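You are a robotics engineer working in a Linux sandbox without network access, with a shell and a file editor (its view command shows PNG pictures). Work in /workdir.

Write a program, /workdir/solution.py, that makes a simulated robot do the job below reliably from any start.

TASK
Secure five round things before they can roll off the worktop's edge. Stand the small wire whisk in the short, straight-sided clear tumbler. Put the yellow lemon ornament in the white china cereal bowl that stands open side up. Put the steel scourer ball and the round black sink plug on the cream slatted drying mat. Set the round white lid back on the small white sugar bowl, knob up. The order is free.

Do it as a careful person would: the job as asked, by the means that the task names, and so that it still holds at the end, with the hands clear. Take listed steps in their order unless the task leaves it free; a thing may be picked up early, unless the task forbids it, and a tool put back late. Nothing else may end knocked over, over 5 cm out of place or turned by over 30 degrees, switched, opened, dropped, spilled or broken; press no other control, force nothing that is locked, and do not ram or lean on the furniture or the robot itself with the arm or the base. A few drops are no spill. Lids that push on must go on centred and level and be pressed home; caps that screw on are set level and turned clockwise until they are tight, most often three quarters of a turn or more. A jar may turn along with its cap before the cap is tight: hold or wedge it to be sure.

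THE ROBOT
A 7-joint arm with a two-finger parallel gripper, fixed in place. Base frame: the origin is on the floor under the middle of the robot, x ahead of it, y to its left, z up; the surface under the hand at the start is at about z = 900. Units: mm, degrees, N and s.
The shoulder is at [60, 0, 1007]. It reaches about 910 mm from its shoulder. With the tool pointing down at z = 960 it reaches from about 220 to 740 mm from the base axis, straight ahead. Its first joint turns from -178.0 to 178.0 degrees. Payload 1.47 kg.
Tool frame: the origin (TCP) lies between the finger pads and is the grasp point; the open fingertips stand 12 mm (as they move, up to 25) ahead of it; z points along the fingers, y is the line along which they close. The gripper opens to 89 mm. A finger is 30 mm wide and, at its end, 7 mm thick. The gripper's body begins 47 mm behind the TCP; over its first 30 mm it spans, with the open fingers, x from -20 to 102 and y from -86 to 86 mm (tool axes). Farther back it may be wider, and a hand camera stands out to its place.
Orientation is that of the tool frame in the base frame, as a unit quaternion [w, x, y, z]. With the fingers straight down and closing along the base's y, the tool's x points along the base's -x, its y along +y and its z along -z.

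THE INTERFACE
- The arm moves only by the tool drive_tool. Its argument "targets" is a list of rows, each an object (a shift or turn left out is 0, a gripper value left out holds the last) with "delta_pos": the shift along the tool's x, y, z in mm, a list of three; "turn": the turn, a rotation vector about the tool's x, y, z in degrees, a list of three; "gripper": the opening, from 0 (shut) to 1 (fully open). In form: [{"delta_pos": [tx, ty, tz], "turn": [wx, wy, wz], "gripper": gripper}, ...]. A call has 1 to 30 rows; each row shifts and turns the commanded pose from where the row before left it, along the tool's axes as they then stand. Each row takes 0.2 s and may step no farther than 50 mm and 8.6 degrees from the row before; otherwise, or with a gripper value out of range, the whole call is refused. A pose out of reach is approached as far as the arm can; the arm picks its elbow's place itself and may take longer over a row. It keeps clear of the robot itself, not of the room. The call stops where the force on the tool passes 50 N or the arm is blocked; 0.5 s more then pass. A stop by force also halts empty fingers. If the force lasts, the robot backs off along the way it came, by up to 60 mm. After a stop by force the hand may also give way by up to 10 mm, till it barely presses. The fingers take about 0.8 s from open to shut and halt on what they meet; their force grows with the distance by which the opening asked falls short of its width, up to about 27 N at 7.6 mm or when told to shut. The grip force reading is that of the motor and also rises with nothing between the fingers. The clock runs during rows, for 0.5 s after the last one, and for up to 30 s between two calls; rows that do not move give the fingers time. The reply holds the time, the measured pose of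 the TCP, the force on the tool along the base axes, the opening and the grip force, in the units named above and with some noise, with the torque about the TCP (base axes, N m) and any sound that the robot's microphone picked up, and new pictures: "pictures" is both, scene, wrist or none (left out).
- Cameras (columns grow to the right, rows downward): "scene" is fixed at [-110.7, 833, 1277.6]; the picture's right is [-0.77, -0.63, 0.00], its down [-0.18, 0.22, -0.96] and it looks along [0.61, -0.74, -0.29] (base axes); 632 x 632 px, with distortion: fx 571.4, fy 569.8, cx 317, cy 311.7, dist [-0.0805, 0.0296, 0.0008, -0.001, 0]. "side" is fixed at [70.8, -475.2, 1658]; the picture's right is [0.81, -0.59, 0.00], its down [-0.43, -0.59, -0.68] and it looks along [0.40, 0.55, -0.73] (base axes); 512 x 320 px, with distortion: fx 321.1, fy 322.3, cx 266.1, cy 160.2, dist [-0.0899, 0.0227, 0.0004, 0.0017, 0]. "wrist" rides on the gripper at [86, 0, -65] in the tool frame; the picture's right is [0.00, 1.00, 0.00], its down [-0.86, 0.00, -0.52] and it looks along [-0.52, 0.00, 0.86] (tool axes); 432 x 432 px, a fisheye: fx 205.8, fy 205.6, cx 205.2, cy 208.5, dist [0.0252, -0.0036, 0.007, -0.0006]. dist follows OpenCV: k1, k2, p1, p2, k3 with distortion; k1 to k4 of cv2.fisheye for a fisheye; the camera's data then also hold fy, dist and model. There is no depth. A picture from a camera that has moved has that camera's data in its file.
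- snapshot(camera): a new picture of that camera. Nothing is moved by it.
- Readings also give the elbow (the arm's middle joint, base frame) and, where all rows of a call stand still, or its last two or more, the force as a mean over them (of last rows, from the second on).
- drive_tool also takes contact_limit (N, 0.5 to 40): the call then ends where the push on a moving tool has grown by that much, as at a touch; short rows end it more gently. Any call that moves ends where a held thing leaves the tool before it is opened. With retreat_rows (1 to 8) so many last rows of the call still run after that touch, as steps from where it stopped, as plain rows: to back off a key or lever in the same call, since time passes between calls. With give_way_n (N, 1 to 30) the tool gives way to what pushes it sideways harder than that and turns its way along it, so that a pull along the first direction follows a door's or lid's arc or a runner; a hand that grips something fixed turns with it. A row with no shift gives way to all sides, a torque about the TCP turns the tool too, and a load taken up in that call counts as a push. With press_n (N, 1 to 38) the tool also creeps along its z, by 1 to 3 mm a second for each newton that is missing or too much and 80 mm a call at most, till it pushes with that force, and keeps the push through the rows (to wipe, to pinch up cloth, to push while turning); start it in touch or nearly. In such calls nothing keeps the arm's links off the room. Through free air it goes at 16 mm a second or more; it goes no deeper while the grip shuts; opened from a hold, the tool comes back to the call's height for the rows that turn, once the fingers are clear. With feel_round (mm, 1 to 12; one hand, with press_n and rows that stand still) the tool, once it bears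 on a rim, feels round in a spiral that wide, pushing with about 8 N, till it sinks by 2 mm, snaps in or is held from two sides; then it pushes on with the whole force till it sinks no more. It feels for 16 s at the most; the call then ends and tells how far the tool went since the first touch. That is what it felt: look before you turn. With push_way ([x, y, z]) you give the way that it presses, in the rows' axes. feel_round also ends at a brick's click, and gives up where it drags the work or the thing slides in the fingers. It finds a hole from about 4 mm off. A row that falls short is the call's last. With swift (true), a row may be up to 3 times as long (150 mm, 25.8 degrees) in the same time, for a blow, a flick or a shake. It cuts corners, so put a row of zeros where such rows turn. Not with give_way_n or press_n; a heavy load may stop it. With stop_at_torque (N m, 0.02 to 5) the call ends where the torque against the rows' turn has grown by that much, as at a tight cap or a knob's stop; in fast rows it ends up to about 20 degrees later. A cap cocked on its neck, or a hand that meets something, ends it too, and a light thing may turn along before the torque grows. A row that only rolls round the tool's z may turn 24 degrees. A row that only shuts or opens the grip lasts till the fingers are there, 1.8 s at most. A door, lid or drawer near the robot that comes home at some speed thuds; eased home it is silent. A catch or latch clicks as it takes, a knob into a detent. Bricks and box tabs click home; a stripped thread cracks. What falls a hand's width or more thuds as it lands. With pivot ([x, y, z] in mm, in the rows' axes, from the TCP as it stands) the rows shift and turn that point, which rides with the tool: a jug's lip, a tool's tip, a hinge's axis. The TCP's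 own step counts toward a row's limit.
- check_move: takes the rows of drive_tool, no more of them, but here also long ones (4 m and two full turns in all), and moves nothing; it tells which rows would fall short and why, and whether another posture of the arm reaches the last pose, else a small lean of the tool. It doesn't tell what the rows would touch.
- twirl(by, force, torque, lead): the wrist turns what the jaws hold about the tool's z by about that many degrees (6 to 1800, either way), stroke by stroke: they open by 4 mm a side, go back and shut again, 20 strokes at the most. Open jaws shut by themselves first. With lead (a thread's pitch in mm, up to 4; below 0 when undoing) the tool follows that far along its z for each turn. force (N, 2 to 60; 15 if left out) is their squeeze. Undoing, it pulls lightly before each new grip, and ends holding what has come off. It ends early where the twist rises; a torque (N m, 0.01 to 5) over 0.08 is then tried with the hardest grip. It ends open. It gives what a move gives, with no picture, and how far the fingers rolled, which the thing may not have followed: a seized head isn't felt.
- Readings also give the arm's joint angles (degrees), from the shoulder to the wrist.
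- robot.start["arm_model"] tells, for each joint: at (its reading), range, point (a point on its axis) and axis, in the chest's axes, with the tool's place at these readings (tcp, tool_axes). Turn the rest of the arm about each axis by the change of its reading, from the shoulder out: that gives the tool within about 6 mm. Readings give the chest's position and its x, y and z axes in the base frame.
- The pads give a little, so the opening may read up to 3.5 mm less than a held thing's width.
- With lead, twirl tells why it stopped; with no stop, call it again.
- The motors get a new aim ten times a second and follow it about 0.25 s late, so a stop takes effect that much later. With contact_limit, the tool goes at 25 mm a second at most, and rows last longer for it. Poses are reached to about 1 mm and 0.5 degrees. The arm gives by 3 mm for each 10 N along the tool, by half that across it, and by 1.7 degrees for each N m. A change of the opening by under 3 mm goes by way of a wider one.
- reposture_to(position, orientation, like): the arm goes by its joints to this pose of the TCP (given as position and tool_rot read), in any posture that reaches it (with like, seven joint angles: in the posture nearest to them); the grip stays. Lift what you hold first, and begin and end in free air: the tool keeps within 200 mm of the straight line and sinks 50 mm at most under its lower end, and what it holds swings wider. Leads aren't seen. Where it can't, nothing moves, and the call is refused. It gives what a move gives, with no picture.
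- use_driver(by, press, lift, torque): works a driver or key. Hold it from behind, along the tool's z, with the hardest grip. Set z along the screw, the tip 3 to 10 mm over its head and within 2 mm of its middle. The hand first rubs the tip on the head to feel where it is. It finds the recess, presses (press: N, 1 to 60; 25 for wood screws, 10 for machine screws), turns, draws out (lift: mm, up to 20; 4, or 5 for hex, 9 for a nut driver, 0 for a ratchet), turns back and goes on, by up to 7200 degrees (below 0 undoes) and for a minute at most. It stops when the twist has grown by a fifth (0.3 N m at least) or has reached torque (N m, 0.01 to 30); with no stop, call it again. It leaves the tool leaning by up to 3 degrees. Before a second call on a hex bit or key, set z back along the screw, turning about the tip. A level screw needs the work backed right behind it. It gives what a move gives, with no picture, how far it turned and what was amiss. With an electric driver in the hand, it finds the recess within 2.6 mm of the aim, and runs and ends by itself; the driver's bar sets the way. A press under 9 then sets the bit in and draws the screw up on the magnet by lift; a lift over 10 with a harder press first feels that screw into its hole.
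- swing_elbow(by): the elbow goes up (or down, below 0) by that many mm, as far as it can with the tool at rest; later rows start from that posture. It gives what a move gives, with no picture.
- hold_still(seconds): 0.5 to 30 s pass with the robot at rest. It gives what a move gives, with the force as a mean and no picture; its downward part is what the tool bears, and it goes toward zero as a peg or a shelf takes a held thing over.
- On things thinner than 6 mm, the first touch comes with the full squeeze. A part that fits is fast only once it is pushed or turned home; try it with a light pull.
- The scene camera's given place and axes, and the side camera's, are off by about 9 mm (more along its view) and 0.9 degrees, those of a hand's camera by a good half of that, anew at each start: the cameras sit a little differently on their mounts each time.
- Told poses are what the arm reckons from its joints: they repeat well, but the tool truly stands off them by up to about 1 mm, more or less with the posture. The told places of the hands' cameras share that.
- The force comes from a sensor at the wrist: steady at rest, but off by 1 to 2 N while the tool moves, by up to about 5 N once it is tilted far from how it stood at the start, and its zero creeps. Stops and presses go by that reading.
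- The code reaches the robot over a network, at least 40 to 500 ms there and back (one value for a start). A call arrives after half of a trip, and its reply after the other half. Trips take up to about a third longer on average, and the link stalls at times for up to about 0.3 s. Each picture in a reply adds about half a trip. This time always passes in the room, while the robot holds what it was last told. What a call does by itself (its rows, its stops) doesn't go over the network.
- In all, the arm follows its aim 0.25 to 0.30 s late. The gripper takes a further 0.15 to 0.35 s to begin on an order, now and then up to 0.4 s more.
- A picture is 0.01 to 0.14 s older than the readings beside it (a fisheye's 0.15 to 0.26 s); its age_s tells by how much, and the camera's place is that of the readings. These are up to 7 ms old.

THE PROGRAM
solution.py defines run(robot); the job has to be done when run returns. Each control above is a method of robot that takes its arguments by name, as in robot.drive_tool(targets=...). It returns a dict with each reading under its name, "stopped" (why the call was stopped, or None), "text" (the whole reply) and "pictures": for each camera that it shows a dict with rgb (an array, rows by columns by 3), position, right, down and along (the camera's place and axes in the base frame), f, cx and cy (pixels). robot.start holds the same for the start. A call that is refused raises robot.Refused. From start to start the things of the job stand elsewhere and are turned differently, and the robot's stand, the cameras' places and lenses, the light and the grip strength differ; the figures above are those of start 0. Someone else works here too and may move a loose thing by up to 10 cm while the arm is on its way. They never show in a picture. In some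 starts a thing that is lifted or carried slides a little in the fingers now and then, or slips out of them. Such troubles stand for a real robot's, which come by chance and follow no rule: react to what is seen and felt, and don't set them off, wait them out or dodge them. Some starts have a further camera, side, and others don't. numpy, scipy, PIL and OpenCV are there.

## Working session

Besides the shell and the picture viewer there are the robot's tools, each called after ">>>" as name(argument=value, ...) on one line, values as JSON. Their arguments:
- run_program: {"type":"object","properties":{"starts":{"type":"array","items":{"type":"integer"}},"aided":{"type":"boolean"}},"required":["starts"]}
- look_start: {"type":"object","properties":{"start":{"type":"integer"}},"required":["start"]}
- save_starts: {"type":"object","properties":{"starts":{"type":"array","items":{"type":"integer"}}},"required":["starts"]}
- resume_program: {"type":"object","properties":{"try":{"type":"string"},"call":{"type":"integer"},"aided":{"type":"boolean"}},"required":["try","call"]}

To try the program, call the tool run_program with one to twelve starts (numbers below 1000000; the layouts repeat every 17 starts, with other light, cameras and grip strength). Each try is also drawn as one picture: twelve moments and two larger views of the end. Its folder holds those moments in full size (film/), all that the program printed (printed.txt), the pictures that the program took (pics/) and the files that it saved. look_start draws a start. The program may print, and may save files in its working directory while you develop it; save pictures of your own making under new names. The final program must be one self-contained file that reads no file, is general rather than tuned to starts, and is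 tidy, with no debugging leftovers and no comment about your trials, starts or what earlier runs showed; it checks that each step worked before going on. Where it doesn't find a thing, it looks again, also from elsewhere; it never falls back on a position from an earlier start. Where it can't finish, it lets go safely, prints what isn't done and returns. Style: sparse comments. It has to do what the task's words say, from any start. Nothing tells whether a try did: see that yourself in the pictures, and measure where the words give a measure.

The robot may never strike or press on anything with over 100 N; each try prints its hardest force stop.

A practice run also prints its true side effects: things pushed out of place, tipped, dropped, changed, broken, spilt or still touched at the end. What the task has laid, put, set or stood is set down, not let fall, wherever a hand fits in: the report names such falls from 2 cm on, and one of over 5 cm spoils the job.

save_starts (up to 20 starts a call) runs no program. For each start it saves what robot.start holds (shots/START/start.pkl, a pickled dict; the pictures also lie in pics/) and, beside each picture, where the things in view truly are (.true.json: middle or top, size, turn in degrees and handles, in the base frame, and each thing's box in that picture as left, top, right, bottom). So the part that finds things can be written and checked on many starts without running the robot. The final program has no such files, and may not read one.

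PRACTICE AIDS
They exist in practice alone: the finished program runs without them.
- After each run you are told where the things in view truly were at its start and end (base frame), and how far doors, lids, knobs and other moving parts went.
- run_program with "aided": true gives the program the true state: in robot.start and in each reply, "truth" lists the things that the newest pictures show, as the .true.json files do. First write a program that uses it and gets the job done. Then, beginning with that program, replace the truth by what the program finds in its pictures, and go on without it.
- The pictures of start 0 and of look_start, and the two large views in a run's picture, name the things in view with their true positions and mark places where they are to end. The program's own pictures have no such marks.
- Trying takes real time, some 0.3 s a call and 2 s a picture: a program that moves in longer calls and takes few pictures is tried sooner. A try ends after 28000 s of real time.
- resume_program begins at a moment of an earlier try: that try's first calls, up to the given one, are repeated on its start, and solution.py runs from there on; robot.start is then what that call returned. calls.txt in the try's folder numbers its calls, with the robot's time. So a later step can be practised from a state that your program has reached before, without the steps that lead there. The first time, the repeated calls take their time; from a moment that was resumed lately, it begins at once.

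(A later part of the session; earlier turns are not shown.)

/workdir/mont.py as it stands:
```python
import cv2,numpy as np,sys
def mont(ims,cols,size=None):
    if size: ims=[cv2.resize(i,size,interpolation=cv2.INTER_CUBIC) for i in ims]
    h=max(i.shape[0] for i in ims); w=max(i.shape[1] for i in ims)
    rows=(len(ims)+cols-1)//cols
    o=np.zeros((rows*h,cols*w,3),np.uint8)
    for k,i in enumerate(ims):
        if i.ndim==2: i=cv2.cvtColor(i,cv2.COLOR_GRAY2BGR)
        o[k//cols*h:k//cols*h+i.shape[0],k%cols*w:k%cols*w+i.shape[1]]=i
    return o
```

View /workdir/v/scene_a.png

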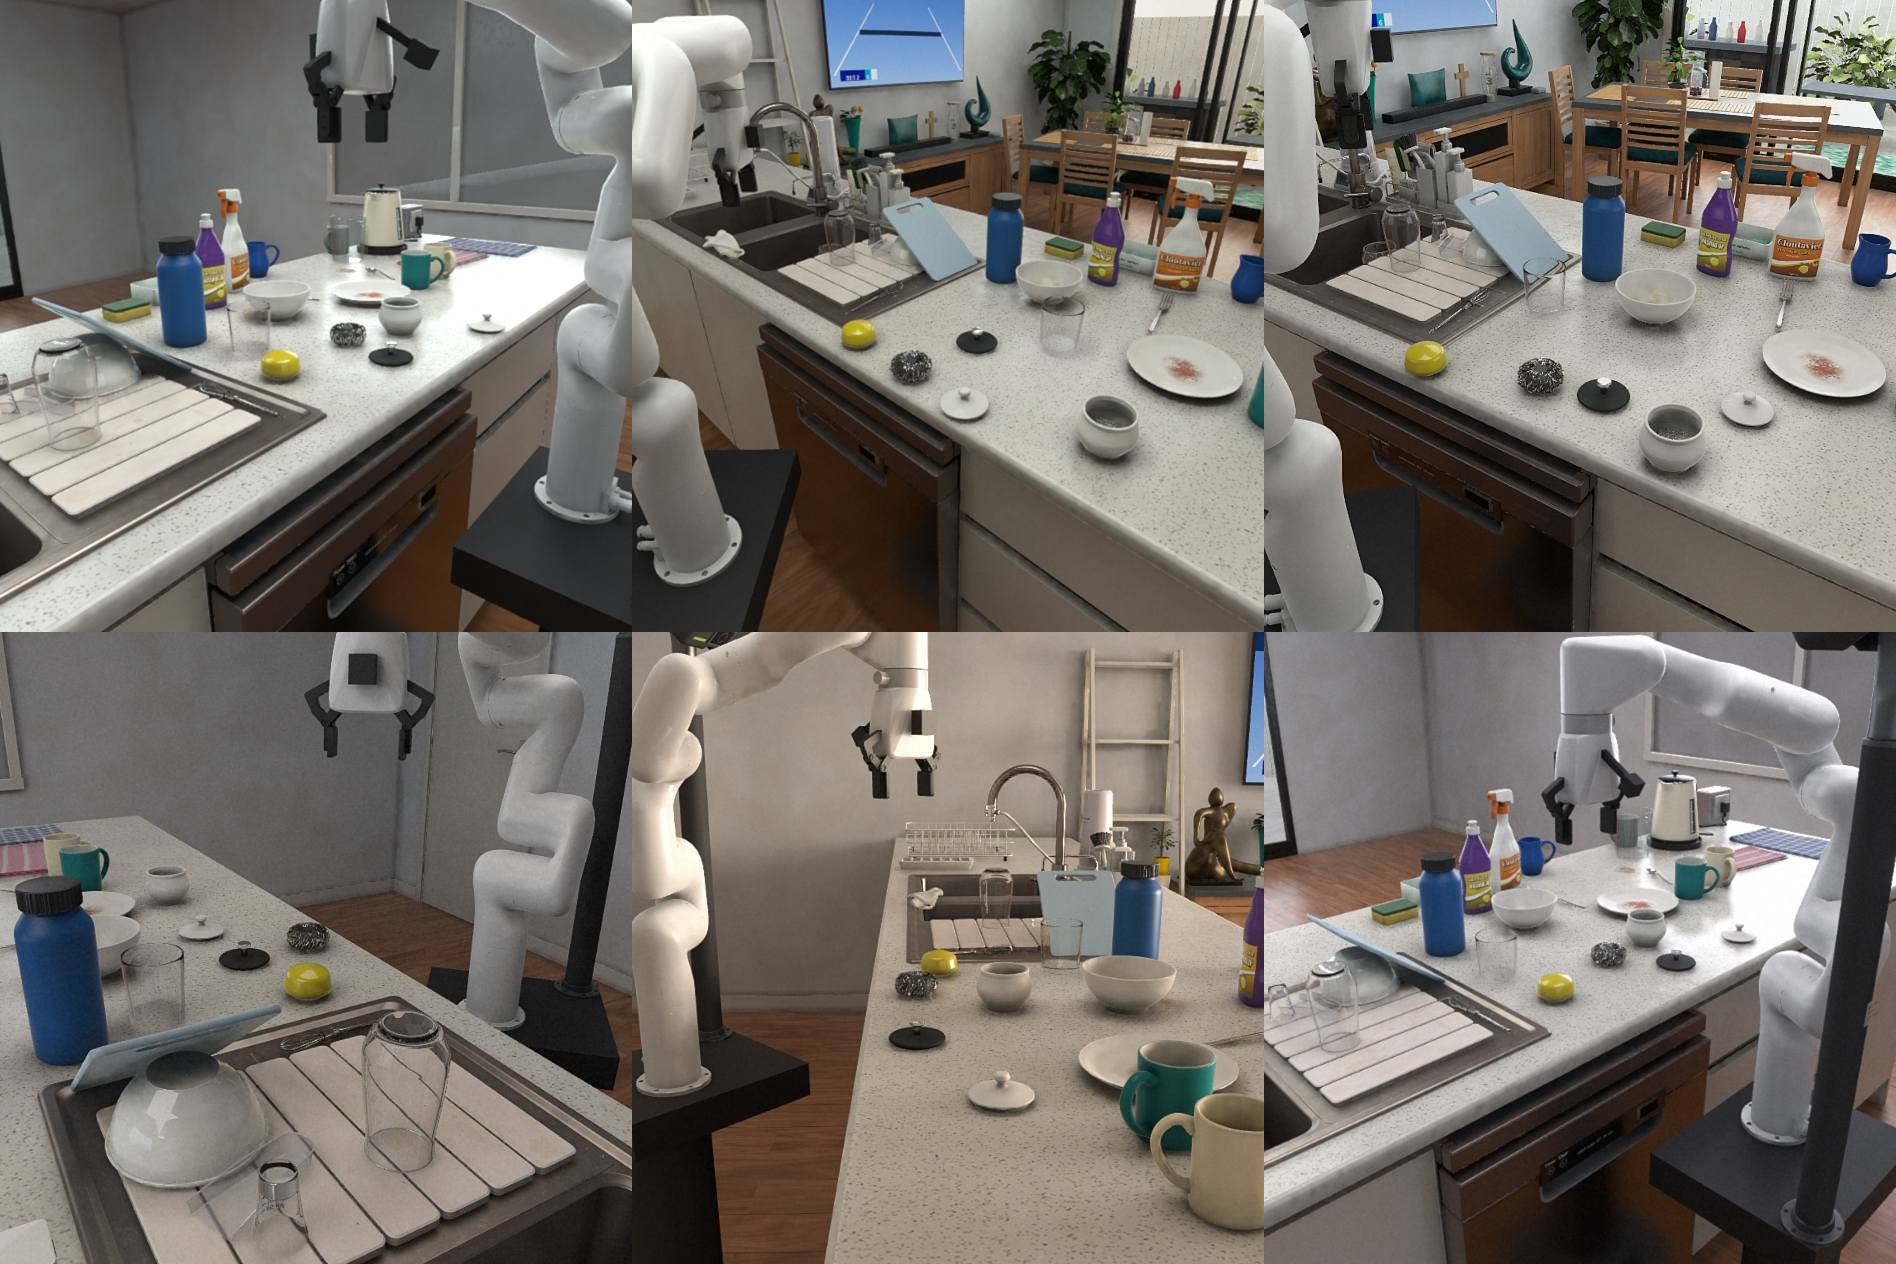

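View /workdir/v/side_a.png

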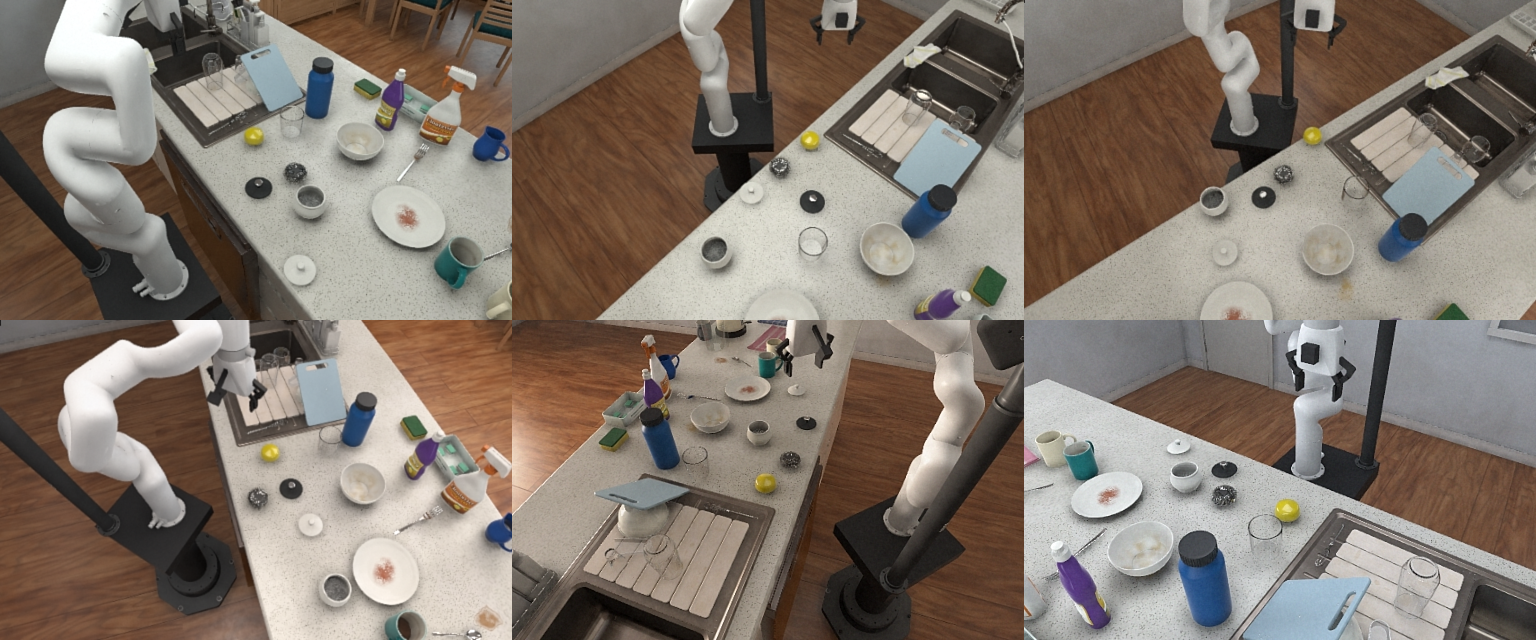

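View /workdir/v/wrist_a.png

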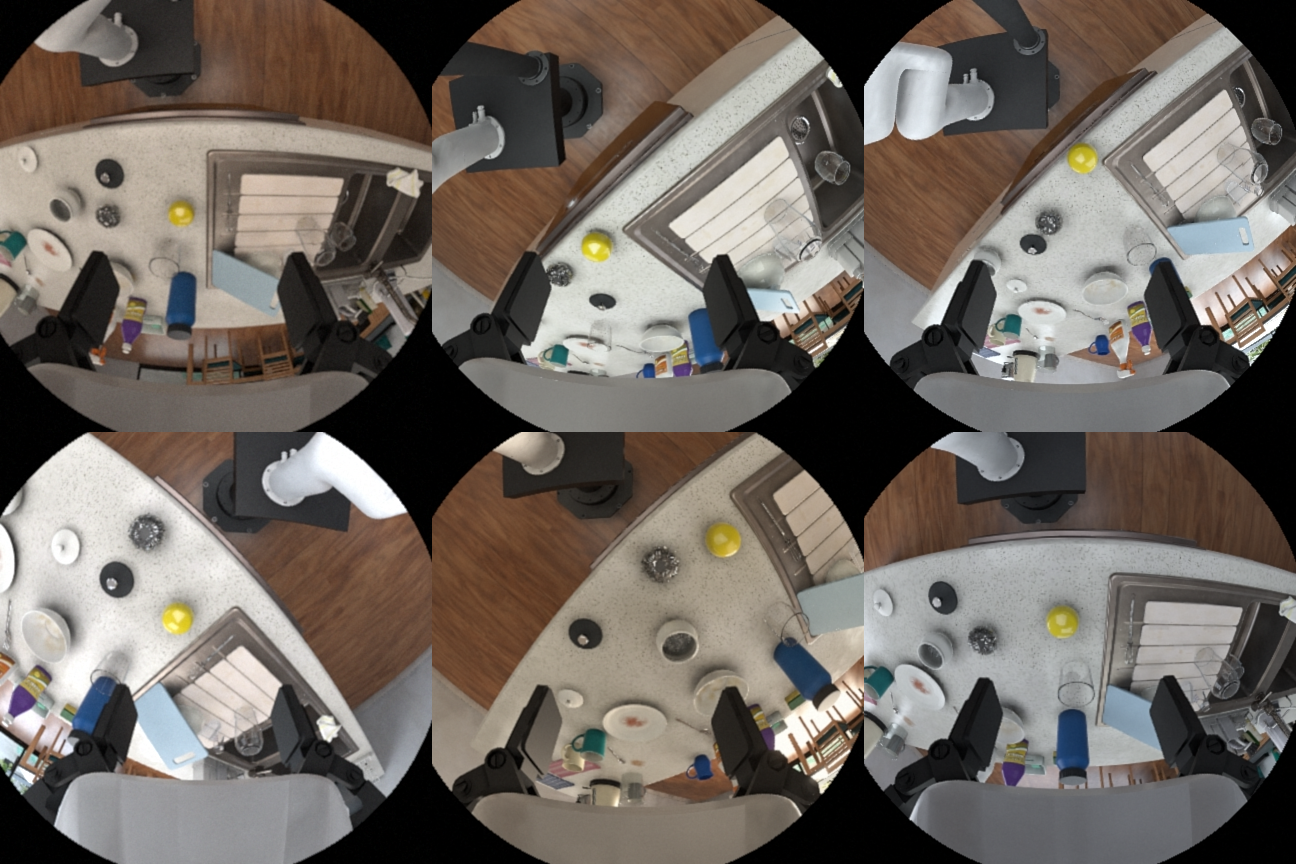

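View /workdir/v/side_b.png

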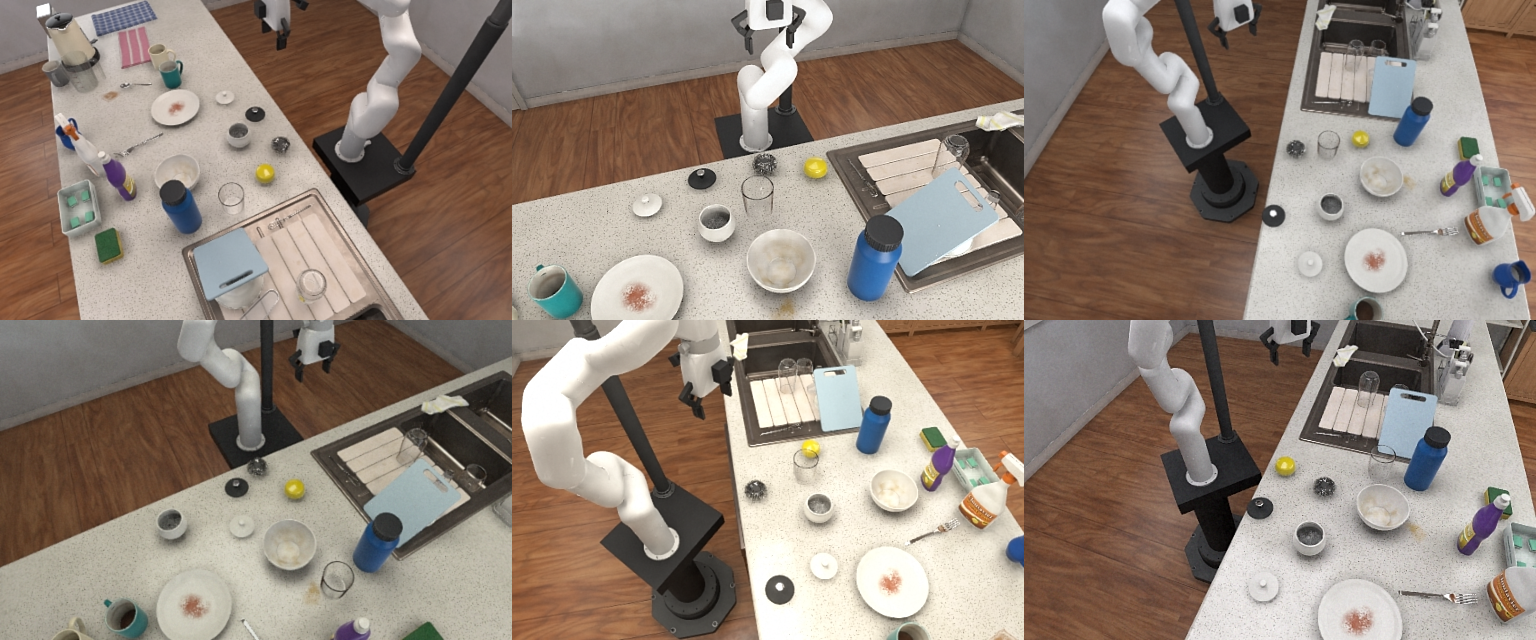

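View /workdir/v/side_c.png

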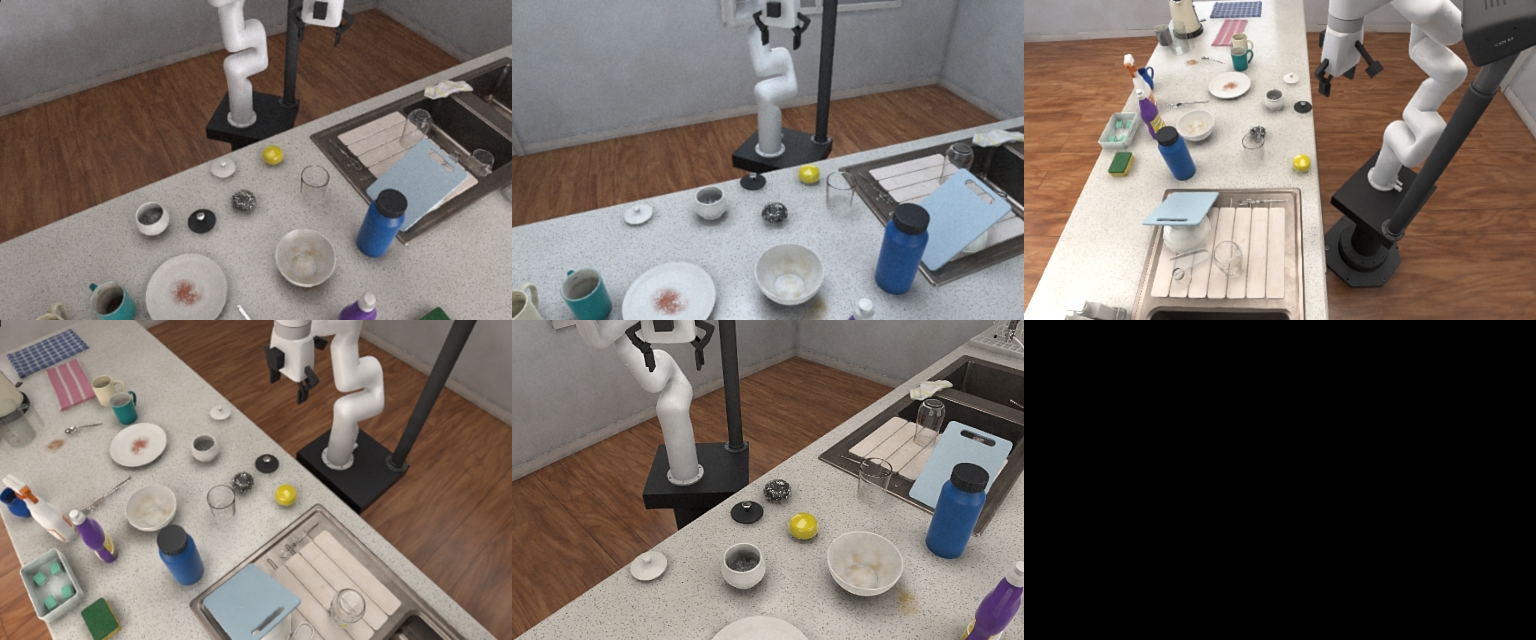

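View /workdir/v/wrist_b.png

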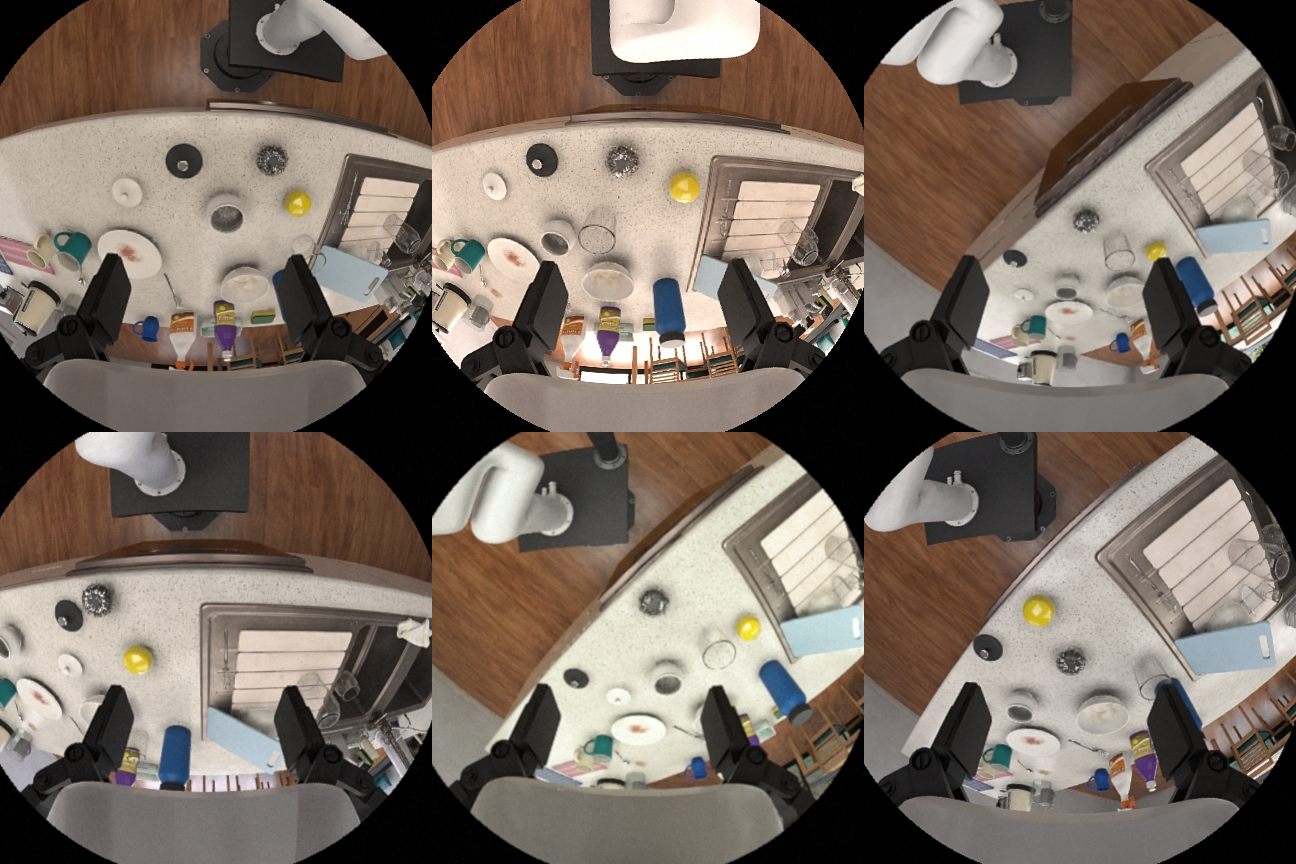

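```bash
cd /workdir; python3 -c "
import pickle,json,glob,numpy as np
for i in range(17):
    s=pickle.load(open(f'shots/{i}/start.pkl','rb'))
    w=s['pictures']['wrist']
    from scipy.spatial.transform import Rotation as R
    q=s['tool_rot']; Rt=R.from_quat([*q[1:],q[0]]).as_matrix()
    print(i,w['f'],w['fy'],w['cx'],w['cy'],w['dist'],(Rt.T@(w['position']-s['position'])).round(1),(Rt.T@w['along']).round(3),(Rt.T@w['right']).round(3), w['rgb'].dtype)
"
```

```text
0 205.8 205.6 205.2 208.5 [ 0.0252 -0.0036  0.007  -0.0006] [ 86.5   1.3 -63.8] [-0.516  0.     0.857] [0. 1. 0.] uint8
1 205.8 205.6 205.2 208.5 [ 0.0252 -0.0036  0.007  -0.0006] [ 86.5   0.8 -64. ] [-0.518 -0.     0.856] [0. 1. 0.] uint8
2 205.8 205.6 205.2 208.5 [ 0.0252 -0.0036  0.007  -0.0006] [ 85.5   0.7 -63.8] [-0.517  0.001  0.856] [-0.001  1.    -0.001] uint8
3 205.8 205.6 205.2 208.5 [ 0.0252 -0.0036  0.007  -0.0006] [ 85.6   0.1 -61.8] [-0.516 -0.001  0.857] [-0.     1.     0.002] uint8
4 205.8 205.6 205.2 208.5 [ 0.0252 -0.0036  0.007  -0.0006] [ 87.   -0.3 -64.1] [-0.517  0.002  0.856] [ 0.001  1.    -0.001] uint8
5 205.8 205.6 205.2 208.5 [ 0.0252 -0.0036  0.007  -0.0006] [ 86.2   1.  -64. ] [-0.518 -0.     0.855] [0.001 1.    0.001] uint8
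6 205.8 205.6 205.2 208.5 [ 0.0252 -0.0036  0.007  -0.0006] [ 85.4  -0.2 -64.2] [-0.516  0.001  0.856] [-0.     1.    -0.002] uint8
7 205.8 205.6 205.2 208.5 [ 0.0252 -0.0036  0.007  -0.0006] [ 86.3   0.9 -64.2] [-0.519  0.     0.855] [0. 1. 0.] uint8
8 205.8 205.6 205.2 208.5 [ 0.0252 -0.0036  0.007  -0.0006] [ 85.8   0.2 -64.3] [-0.516  0.     0.857] [0.001 1.    0.001] uint8
9 205.8 205.6 205.2 208.5 [ 0.0252 -0.0036  0.007  -0.0006] [ 86.9  -1.  -64.2] [-0.517  0.001  0.856] [0.001 1.    0.   ] uint8
10 205.8 205.6 205.2 208.5 [ 0.0252 -0.0036  0.007  -0.0006] [ 85.3   0.4 -64.2] [-0.517 -0.001  0.856] [-0.002  1.     0.   ] uint8
11 205.8 205.6 205.2 208.5 [ 0.0252 -0.0036  0.007  -0.0006] [ 87.2  -0.1 -64.2] [-0.518  0.001  0.856] [0.001 1.    0.   ] uint8
12 205.8 205.6 205.2 208.5 [ 0.0252 -0.0036  0.007  -0.0006] [ 85.5   0.3 -64. ] [-0.518  0.     0.855] [ 0.  1. -0.] uint8
13 205.8 205.6 205.2 208.5 [ 0.0252 -0.0036  0.007  -0.0006] [ 87.3   0.5 -63.9] [-0.516 -0.002  0.856] [-0.001  1.     0.002] uint8
14 205.8 205.6 205.2 208.5 [ 0.0252 -0.0036  0.007  -0.0006] [ 86.9   0.6 -64. ] [-0.517  0.     0.856] [0. 1. 0.] uint8
15 205.8 205.6 205.2 208.5 [ 0.0252 -0.0036  0.007  -0.0006] [ 87.4  -0.4 -63.9] [-0.516 -0.001  0.856] [0.001 1.    0.002] uint8
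16 205.8 205.6 205.2 208.5 [ 0.0252 -0.0036  0.007  -0.0006] [ 85.7  -0.6 -63.9] [-0.517 -0.002  0.856] [-0.001  1.     0.002] uint8
```

```bash
cd /workdir; mkdir -p dev; cat > dev/base0.py <<'E'
import numpy as np, cv2, pickle
from scipy.spatial.transform import Rotation as Rot

def quat_to_mat(q):
    return Rot.from_quat([q[1], q[2], q[3], q[0]]).as_matrix()
def mat_to_quat(R):
    x, y, z, w = Rot.from_matrix(R).as_quat()
    return [float(w), float(x), float(y), float(z)]
def tool(az, lean=0.0, roll=0.0):
    """Fingers down, leaning outward by lean towards azimuth az, camera on the outer side, then rolled."""
    base = np.diag([1.0, -1.0, -1.0])
    return (Rot.from_euler('z', az, degrees=True) * Rot.from_euler('y', -lean, degrees=True)).as_matrix() @ base @ Rot.from_euler('z', roll, degrees=True).as_matrix()
def azim(p):
    return np.degrees(np.arctan2(p[1], p[0] - 60))

class Arm:
    def __init__(s, robot):
        s.robot = robot; s.take(robot.start); s.shots = []; s.truth = {}
        s.note(robot.start)
    def note(s, r):
        for t in r.get('truth', []) or []:
            s.truth[t['name']] = t
    def take(s, r):
        s.r = r; s.p = np.array(r['position'], float); s.R = quat_to_mat(r['tool_rot']); return r
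    def rows(s, p, R, step=45, turn=8.0, grip=None):
        p = np.asarray(p, float)
        rv = Rot.from_matrix(s.R.T @ R).as_rotvec()
        n = max(1, int(np.ceil(max(np.linalg.norm(p - s.p) / step, np.degrees(np.linalg.norm(rv)) / turn))))
        out = []
        for i in range(n):
            Ri = s.R @ Rot.from_rotvec(rv * i / n).as_matrix()
            row = {'delta_pos': (Ri.T @ (p - s.p) / n).tolist(), 'turn': np.degrees(rv / n).tolist()}
            if grip is not None: row['gripper'] = grip
            out.append(row)
        return out
    def go(s, p, R=None, step=45, turn=8.0, grip=None, **kw):
        R = s.R if R is None else R
        rows = s.rows(p, R, step, turn, grip)
        for i in range(0, len(rows), 30):
            r = s.take(s.robot.drive_tool(targets=rows[i:i + 30], **kw))
            if r['stopped']: break
        print('go', np.round(p, 1), 'err', np.round(s.p - p, 1), round(np.degrees(Rot.from_matrix(s.R.T @ R).magnitude()), 2), r['stopped'], 'F', r['ft_force'], 'w', r['width'], r['grasp_force'], 'J', r['joint angles'])
        return r
    def grip(s, g):
        r = s.take(s.robot.drive_tool(targets=[{'gripper': g}]))
        print('grip', g, r['width'], r['grasp_force'], r['ft_force'], r['stopped'])
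        return r
    def snap(s, tag, cam='wrist'):
        r = s.robot.snapshot(camera=cam)
        s.note(r)
        s.shots.append(dict(tag=tag, pic=r['pictures'][cam], p=s.p.copy(), R=s.R.copy(), truth=r.get('truth'), width=s.r['width']))
        return r
    def save(s):
        pickle.dump(s.shots, open('shots.pkl', 'wb'))
    def at(s, n):
        t = s.truth[n]; return np.array(t.get('centre', t.get('top')), float)
E
cat > dev/x1.py <<'E'

def run(robot):
    a = Arm(robot)
    print(robot.start.keys())
    az = azim(a.p)
    r = robot.reposture_to(position=[60 + 420 * np.cos(np.radians(az)), 420 * np.sin(np.radians(az)), 1230], orientation=mat_to_quat(tool(az, 20)), like=[az, 0, 0, 80, 0, 60, 0])
    a.take(r); print(r['text'])
    r = a.snap('first'); print(r.keys()); print(r['text'])
    for n in ['mini whisk', 'drying mat', 'tumbler', 'lemon ornament', 'dirty bowl', 'steel scourer', 'sink plug', 'sugar bowl', 'sugar bowl lid']:
        c = a.at(n); az = azim(c)
        R = tool(az, 20)
        for h in (1180, 1060):
            if n in ('drying mat', 'tumbler', 'dirty bowl') and h < 1100: h = 1120
            cam = np.array([c[0], c[1], h + 90.0])
            a.go(cam - R @ [86, 0, -64], R)
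            a.snap(n)
        a.go([a.p[0], a.p[1], 1180])
    c = a.at('mini whisk')
    for h, lean, dy in ((980, 20, 0), (980, 0, 0), (1000, 30, 60)):
        R = tool(0, lean)
        a.go([c[0] - 60, c[1], 1180], R) if h == 980 and lean == 20 else None
        a.go([c[0] - 60, c[1] + dy, h], R); a.snap('whisk close')
    a.go([a.p[0], a.p[1], 1180])
    a.save()
E
cat dev/base0.py dev/x1.py > solution.py
```

```text
(no output)
```

>>> run_program(starts=[0], aided=true)

```text
start 0: the program ran to its end; ended at 64 s after 55 calls; force stops 0; side effects: none; picture: runs/002_start0/film.png
truly, at the start (base frame, mm): mini whisk middle [477.0, 307.0, 908.0], turned -87.0 degrees; tumbler middle [628.0, 141.0, 946.0], turned 103.0 degrees; lemon ornament middle [507.0, 188.0, 923.0], turned 91.0 degrees; dirty bowl top [744.0, -55.0, 908.0], turned 88.0 degrees; steel scourer middle [517.0, -15.0, 917.0], turned -2.0 degrees; drying mat top [590.0, 450.0, 914.0], turned -90.0 degrees; sink plug middle [401.0, 12.0, 916.0], turned -64.0 degrees; sugar bowl lid middle [335.0, -253.0, 918.0], turned -73.0 degrees; sugar bowl middle [470.0, -131.0, 932.0], turned -94.0 degrees
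truly, at the end (base frame, mm): mini whisk middle [477.0, 307.0, 908.0], turned -87.0 degrees; tumbler middle [628.0, 141.0, 946.0], turned 103.0 degrees; lemon ornament middle [507.0, 188.0, 923.0], turned 91.0 degrees; dirty bowl top [744.0, -55.0, 908.0], turned 88.0 degrees; steel scourer middle [517.0, -15.0, 917.0], turned -2.0 degrees; drying mat top [590.0, 450.0, 914.0], turned -90.0 degrees; sink plug middle [401.0, 12.0, 916.0], turned -64.0 degrees; sugar bowl lid middle [335.0, -253.0, 918.0], turned -73.0 degrees; sugar bowl middle [470.0, -131.0, 932.0], turned -94.0 degrees; tulip glass middle [554.0, 531.0, 980.0], turned -90.0 degrees; mat slat middle [432.0, 474.0, 907.0], turned to 1.6 degrees (shut 0.0, open 178.0); mat slat middle [487.0, 474.0, 907.0], turned to 1.6 degrees (shut 0.0, open 178.0); mat slat middle [542.0, 474.0, 908.0], turned to 0.1 degrees (shut 0.0, open 178.0); stone drying mat middle [597.0, 474.0, 908.0], turned -90.0 degrees; chopping board middle [717.0, 365.0, 977.0], turned -90.0 degrees; mat slat middle [651.0, 474.0, 908.0], turned to -0.1 degrees (shut 0.0, open 178.0)
truly, parts that move: mat slat turns from 0 (shut) to 178 (open) degrees: 1.6 at the start, 1.6 to 1.6 on the way, 1.6 at the end; mat slat turns from 0 (shut) to 178 (open) degrees: 1.6 at the start, 1.6 to 1.6 on the way, 1.6 at the end; mat slat turns from 0 (shut) to 178 (open) degrees: 0.1 at the start, 0.1 to 0.1 on the way, 0.1 at the end; mat slat turns from 0 (shut) to 178 (open) degrees: -0.1 at the start, -0.1 to -0.1 on the way, -0.1 at the end; pull spout slides from 0 (shut) to 5 (open) mm: -0 at the start, -0 to -0 on the way, -0 at the end; spray bottle trigger turns from 0 (shut) to 20 (open) degrees: -0 at the start, -0 to -0 on the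 way, -0 at the end; cutlery drawer slides from 0 (shut) to 420 (open) mm: 0 at the start, 0 to 0 on the way, 0 at the end; start button slides from 0 (shut) to 2 (open) mm: -0 at the start, -0 to -0 on the way, -0 at the end
 [ 0.7 -0.6 -1.3] 0.53 None F [0.6, -0.1, 0.2] w 88.8 0.0 J [16.4, 15.7, -25.7, 80.6, 8.4, 65.2, -4.4]
go [ 686.   -50.9 1180. ] err [-0.1 -0.3 -0.1] 0.0 None F [0.6, -0.2, -0.2] w 88.8 0.0 J [13.6, 19.3, -25.4, 65.4, 10.0, 76.9, -4.5]
go [ 458.1  -13.1 1180.4] err [-0.2 -1.1  0.1] 0.13 None F [0.5, 0.0, -0.2] w 88.8 0.2 J [22.7, -30.4, -16.8, 115.0, -11.6, 74.7, 9.6]
go [ 458.1  -13.1 1060.4] err [0.3 0.5 1.6] 0.13 None F [0.4, -0.1, 0.7] w 88.8 0.0 J [20.4, -33.1, -17.9, 136.4, -13.8, 56.1, 11.2]
go [ 458.4  -12.6 1180. ] err [ 0.3  1.  -1.4] 0.16 None F [0.6, -0.1, -0.2] w 88.8 0.0 J [22.4, -30.4, -16.3, 115.3, -11.4, 74.4, 9.7]
go [ 342.1    9.9 1180.4] err [-0.6 -0.1 -0.5] 0.44 None F [0.5, -0.4, 0.0] w 88.8 0.0 J [22.0, -51.7, -9.1, 127.5, -11.6, 83.8, 12.4]
go [ 342.1    9.9 1060.4] err [-0.4 -1.4  0.5] 0.43 None F [0.8, -0.1, 0.0] w 88.8 0.1 J [20.6, -59.2, -11.7, 150.2, -14.8, 69.2, 13.3]
go [ 341.7    8.5 1180. ] err [0.1 0.  1.1] 0.16 None F [0.5, -0.3, -0.1] w 88.8 0.0 J [22.3, -51.2, -9.3, 126.8, -11.9, 84.5, 11.9]
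go [ 413.9 -113.1 1180.4] err [-0.9  0.5 -0.4] 0.22 None F [0.2, -0.1, 0.5] w 88.8 0.0 J [14.1, -37.0, -19.5, 118.4, -16.8, 77.6, 14.9]
go [ 413.9 -113.1 1060.4] err [-0.4  0.2 -0.6] 0.31 None F [0.5, -0.2, 0.5] w 88.8 0.0 J [12.5, -40.9, -23.1, 140.1, -21.0, 59.8, 17.5]
go [ 413.5 -112.9 1180. ] err [-0.1 -0.5  0.3] 0.11 None F [0.4, -0.1, 0.5] w 88.8 0.1 J [15.0, -37.1, -20.3, 118.2, -17.1, 77.7, 15.2]
go [ 291.6 -213.1 1180.4] err [ 0.5  0.2 -0.4] 0.15 None F [0.0, -0.5, 1.0] w 88.8 0.0 J [0.8, -50.2, -20.9, 123.5, -25.0, 85.9, 24.8]
go [ 291.6 -213.1 1060.4] err [-0.4 -0.5  0.1] 0.26 None F [-0.1, -0.1, 1.2] w 88.8 0.0 J [-2.3, -57.5, -26.0, 145.9, -31.0, 71.1, 27.8]
go [ 291.2 -213.6 1180. ] err [-0.3  0.2  0.3] 0.11 None F [0.1, -0.2, 0.8] w 88.8 0.1 J [0.8, -50.3, -21.0, 123.5, -25.1, 86.0, 24.6]
go [ 417.  307. 1180.] err [0.7 0.3 2.2] 0.41 None F [0.5, 0.3, 0.2] w 88.8 0.1 J [19.3, -11.9, 24.2, 98.4, -8.8, 77.8, 44.7]
go [417. 307. 980.] err [-1.2 -1.  -0.8] 0.52 None F [0.5, 0.2, 0.2] w 88.8 0.0 J [18.8, -10.8, 26.1, 130.4, -13.0, 46.1, 52.7]
go [417. 307. 980.] err [0.3 0.1 0.4] 0.58 None F [0.4, 0.2, -0.1] w 88.8 0.1 J [18.5, -0.6, 22.2, 115.5, 0.1, 64.6, 40.5]
go [ 417.  367. 1000.] err [ 1.  -0.4 -0.7] 0.81 None F [0.8, -0.1, 0.1] w 88.8 0.1 J [21.9, -5.1, 30.8, 123.8, -29.5, 46.4, 71.6]
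go [ 418.   366.6 1180. ] err [-0.7 -0.1  0.1] 0.28 None F [0.9, -0.6, 0.0] w 88.8 0.2 J [22.8, -7.6, 30.3, 97.6, -20.7, 71.9, 57.3]
```

```bash
cd /workdir; ls runs/002_start0 runs/002_start0/pics | head -30; head -c 3500 runs/002_start0/printed.txt; head -20 runs/002_start0/calls.txt; python3 -c "
import pickle,cv2,numpy as np
from mont import *
S=pickle.load(open('runs/002_start0/shots.pkl','rb'))
for s in S: print(s['tag'],(s['R'].T@(s['pic']['position']-s['p'])).round(1),(s['R'].T@s['pic']['along']).round(4))
ims=[s['pic']['rgb'][...,::-1] for s in S]
cv2.imwrite('v/a.png',mont(ims[:12],4)); cv2.imwrite('v/b.png',mont(ims[12:],4))
"
```

```text
runs/002_start0:
calls.txt
film
film.png
pics
printed.txt
shots.pkl
solution.py

runs/002_start0/pics:
000_scene.json
000_scene.png
000_side.json
000_side.png
000_wrist.json
000_wrist.png
002_wrist.json
002_wrist.png
005_wrist.json
005_wrist.png
007_wrist.json
007_wrist.png
011_wrist.json
011_wrist.png
013_wrist.json
013_wrist.png
017_wrist.json
017_wrist.png
019_wrist.json
019_wrist.png
dict_keys(['stopped', 'text', 'time_s', 'position', 'tool_rot', 'ft_force', 'moment', 'width', 'grasp_force', 'joint angles', 'elbow', 'chest position', 'chest axes', 'truth', 'pictures', 'arm_model'])
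time_s: 3.7
position: [364.1, 289.7, 1230.0]
tool_rot: [-0.065, 0.914, 0.366, 0.161]
ft_force: [0.8, -0.1, -0.3]
moment: [0.02, 0.12, 0.04]
width: 88.8
grasp_force: 0.0
joint angles: [44.2, -21.6, -0.4, 101.4, -0.1, 80.2, 0.1]
elbow: [18.0, -41.2, 1299.0]
chest position: [0.0, -0.0, 1006.9]
chest axes: [[1.0, 0.0, 0.0], [0.0, 1.0, 0.0], [0.0, 0.0, 1.0]]
dict_keys(['stopped', 'text', 'taken', 'truth', 'pictures'])
taken
go [ 429.5  272.1 1180.4] err [-0.3  0.   0.4] 0.26 None F [1.1, 0.0, -0.3] w 88.8 0.0 J [40.6, -17.5, -3.4, 106.3, -1.2, 71.3, 0.8]
go [ 429.5  272.1 1060.4] err [ 0.7 -0.5 -0.5] 0.3 None F [0.7, 0.2, -0.5] w 88.8 0.1 J [39.4, -19.1, -2.8, 127.6, -1.3, 51.5, 1.2]
go [ 430.2  271.6 1180. ] err [-0.2  0.3  0.2] 0.0 None F [0.8, 0.1, -0.4] w 88.8 0.2 J [38.8, -17.4, -2.0, 106.4, -0.8, 71.0, 0.8]
go [ 545.1  411.9 1180.4] err [-0.5  0.1  0.7] 0.13 None F [1.1, 0.4, -1.2] w 88.8 0.0 J [39.9, 20.7, 0.6, 61.3, -0.2, 78.2, 0.1]
go [ 545.1  411.9 1120.4] err [ 0.7  0.9 -1.1] 0.24 None F [1.1, 0.3, -0.6] w 88.8 0.1 J [39.6, 16.6, 0.9, 77.7, -0.3, 65.6, 0.1]
go [ 545.8  412.8 1180. ] err [-0.7 -0.3  0.1] 0.25 None F [0.8, 0.4, -0.8] w 88.8 0.1 J [39.5, 20.3, 1.2, 62.0, -0.4, 77.5, 0.2]
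go [ 570.8  126.8 1180.4] err [ 0.3 -1.   1. ] 0.31 None F [0.5, 0.0, -0.4] w 88.8 0.1 J [24.4, -4.7, -9.8, 93.7, -1.4, 70.8, 0.9]
go [ 570.8  126.8 1120.4] err [-0.3  0.8  0.9] 0.28 None F [0.4, 0.0, 0.2] w 88.8 0.0 J [24.2, -6.5, -9.5, 105.4, -1.4, 60.8, 1.2]
go [ 570.5  127.6 1180. ] err [ 0.1  0.2 -1.3] 0.13 None F [0.6, 0.3, -0.3] w 88.8 0.0 J [23.9, -4.7, -9.2, 94.0, -0.9, 70.6, 0.9]
go [ 452.7  165.2 1180.4] err [-0.2 -0.5  0.7] 0.16 None F [0.6, 0.0, -0.1] w 88.8 0.0 J [33.2, -23.8, -7.6, 111.3, -4.4, 72.4, 3.4]
go [ 452.7  165.2 1060.4] err [0.7 0.1 0.5] 0.06 None F [0.7, 0.2, 0.1] w 88.8 0.1 J [31.9, -25.9, -7.7, 132.8, -4.9, 52.9, 3.8]
go [ 453.4  165.3 1180. ] err [-0.6 -0.1 -0.2] 0.11 None F [0.9, 0.0, -0.5] w 88.8 0.1 J [33.7, -24.0, -8.0, 111.7, -4.5, 72.1, 3.6]
go [ 685.3  -50.3 1180.4] err [-0.6  1.   0.3] 0.42 None F [0.3, -0.1, -0.1] w 88.8 0.0 J [14.3, 19.4, -26.0, 65.1, 10.1, 77.4, -5.3]
go [ 685.3  -50.3 1120.4] err [ 0.7 -0.6 -1.3] 0.53 None F [0.6, -0.1, 0.2] w 88.8 0.0 J [16.4, 15.7, -25.7, 80.6, 8.4, 65.2, -4.4]
go [ 686.   -50.9 1180. ] err [-0.1 -0.3 -0.1] 0.0 None F [0.6, -0.2, -0.2] w 88.8 0.0 J [13.6, 19.3, -25.4, 65.4, 10.0, 76.9, -4.5]
go [ 458.1  -13.1 1180.4] err [-0.2 -1.1  0.1] 0.13 None F [0.5, 0.0, -0.2] w 88.8 0.2 J [22.7, -30.4, -16.8, 115.0, -11.6, 74.7, 9.6]
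go [ 458.1  -13.1 1060.4] err [0.3 0.5 1.6] 0.13 None F [0.4, -0.1, 0.7] w 88.8 0.0 J [20.4, -33.1, -17.9, 136.4, -13.8, 56.1, 11.2]
go [ 458.4  -12.6 1180. ] err [ 0.3  1.  -1.4] 0.16 None F [0.6, -0.1, -0.2] w 88.8 0.0 J [22.4, -30.4, -16.3, 115.3, -11.4, 74.4, 9.7]
go [ 342.1    9.9 1180.4] err [-0.6 -0.1 -0.5] 0.44 None F [0.5, -0.4, 0.0] w 88.8 0.0 J [22.0, -51.7, -9.1, 127.5, -11.6, 83.8, 12.4]
go [ 342.1    9.9 1060.4] err [-0.4 -1.4  0.5] 0.43 None F [0.8, -0.1, 0.0] w 88.8 0.1 J [20.6, -59.2, -11.7, 150.2, -14.8, 69.2, 13.3]
go [ 341.7    8.5 1180. ] err [0.1 0.  1.1] 0.16 None F [0.5, -0.3, -0.1] w 88.8 0.0 J [22.3, -51.2, -9.3, 126.8, -11.9, 84.5, 11.9]
go [ 413.9 -113.1 1180.4] err [-0.9  0.5 -0.4] 0.22 None F [0.2, -0.1, 0.5] w 88.8 0.0 J [14.1 3.7 s reposture_to
2 3.9 s snapshot
3 5.9 s drive_tool
4 6.1 s snapshot
5 8.3 s drive_tool
6 8.5 s snapshot
7 9.9 s drive_tool
8 12.4 s drive_tool
9 12.6 s snapshot
10 14.6 s drive_tool
11 14.7 s snapshot
12 15.9 s drive_tool
13 18.3 s drive_tool
14 18.5 s snapshot
15 19.7 s drive_tool
16 19.8 s snapshot
17 21.0 s drive_tool
18 23.1 s drive_tool
19 23.3 s snapshot
20 24.7 s drive_tool
first [ 86.6  -0.6 -63.9] [-0.5182 -0.002   0.8552]
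mini whisk [ 86.6  -0.8 -64.1] [-0.5184 -0.001   0.8552]
mini whisk [ 86.5  -0.7 -63.8] [-0.5185 -0.0024  0.8551]
drying mat [ 86.2  -0.9 -64.7] [-0.518  -0.0014  0.8553]
drying mat [ 86.8  -0.6 -64. ] [-0.5189 -0.0032  0.8548]
tumbler [ 86.   -1.8 -64.2] [-0.5182  0.0013  0.8553]
tumbler [ 86.3  -1.  -63.5] [-5.197e-01  2.000e-04  8.544e-01]
lemon ornament [ 86.5  -1.1 -63.7] [-5.190e-01  1.000e-04  8.548e-01]
lemon ornament [ 85.9  -1.2 -63.6] [-0.5183  0.      0.8552]
dirty bowl [ 85.9  -1.3 -63.9] [-5.195e-01 -3.000e-04  8.544e-01]
dirty bowl [ 85.7  -1.3 -64.3] [-0.5173  0.001   0.8558]
steel scourer [ 86.1  -0.8 -64.1] [-5.197e-01  2.000e-04  8.543e-01]
steel scourer [ 85.4  -0.9 -63.4] [-5.197e-01  2.000e-04  8.544e-01]
sink plug [ 86.8  -0.8 -64.5] [-0.5211  0.0052  0.8534]
sink plug [ 85.9  -1.1 -64.2] [-0.5191 -0.      0.8547]
sugar bowl [ 85.6  -1.1 -63.9] [-5.193e-01  5.000e-04  8.546e-01]
sugar bowl [ 85.7  -1.2 -64.2] [-5.182e-01  8.000e-04  8.553e-01]
sugar bowl lid [ 85.6  -0.5 -64.6] [-0.5186  0.0042  0.855 ]
sugar bowl lid [ 85.1  -0.6 -64.4] [-5.175e-01 -4.000e-04  8.556e-01]
whisk close [ 86.   -0.7 -63.6] [-5.188e-01 -4.000e-04  8.549e-01]
whisk close [ 86.3  -0.9 -63.8] [-0.5194  0.0017  0.8546]
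whisk close [ 86.   -0.9 -64.3] [-5.165e-01 -2.000e-04  8.562e-01]
```

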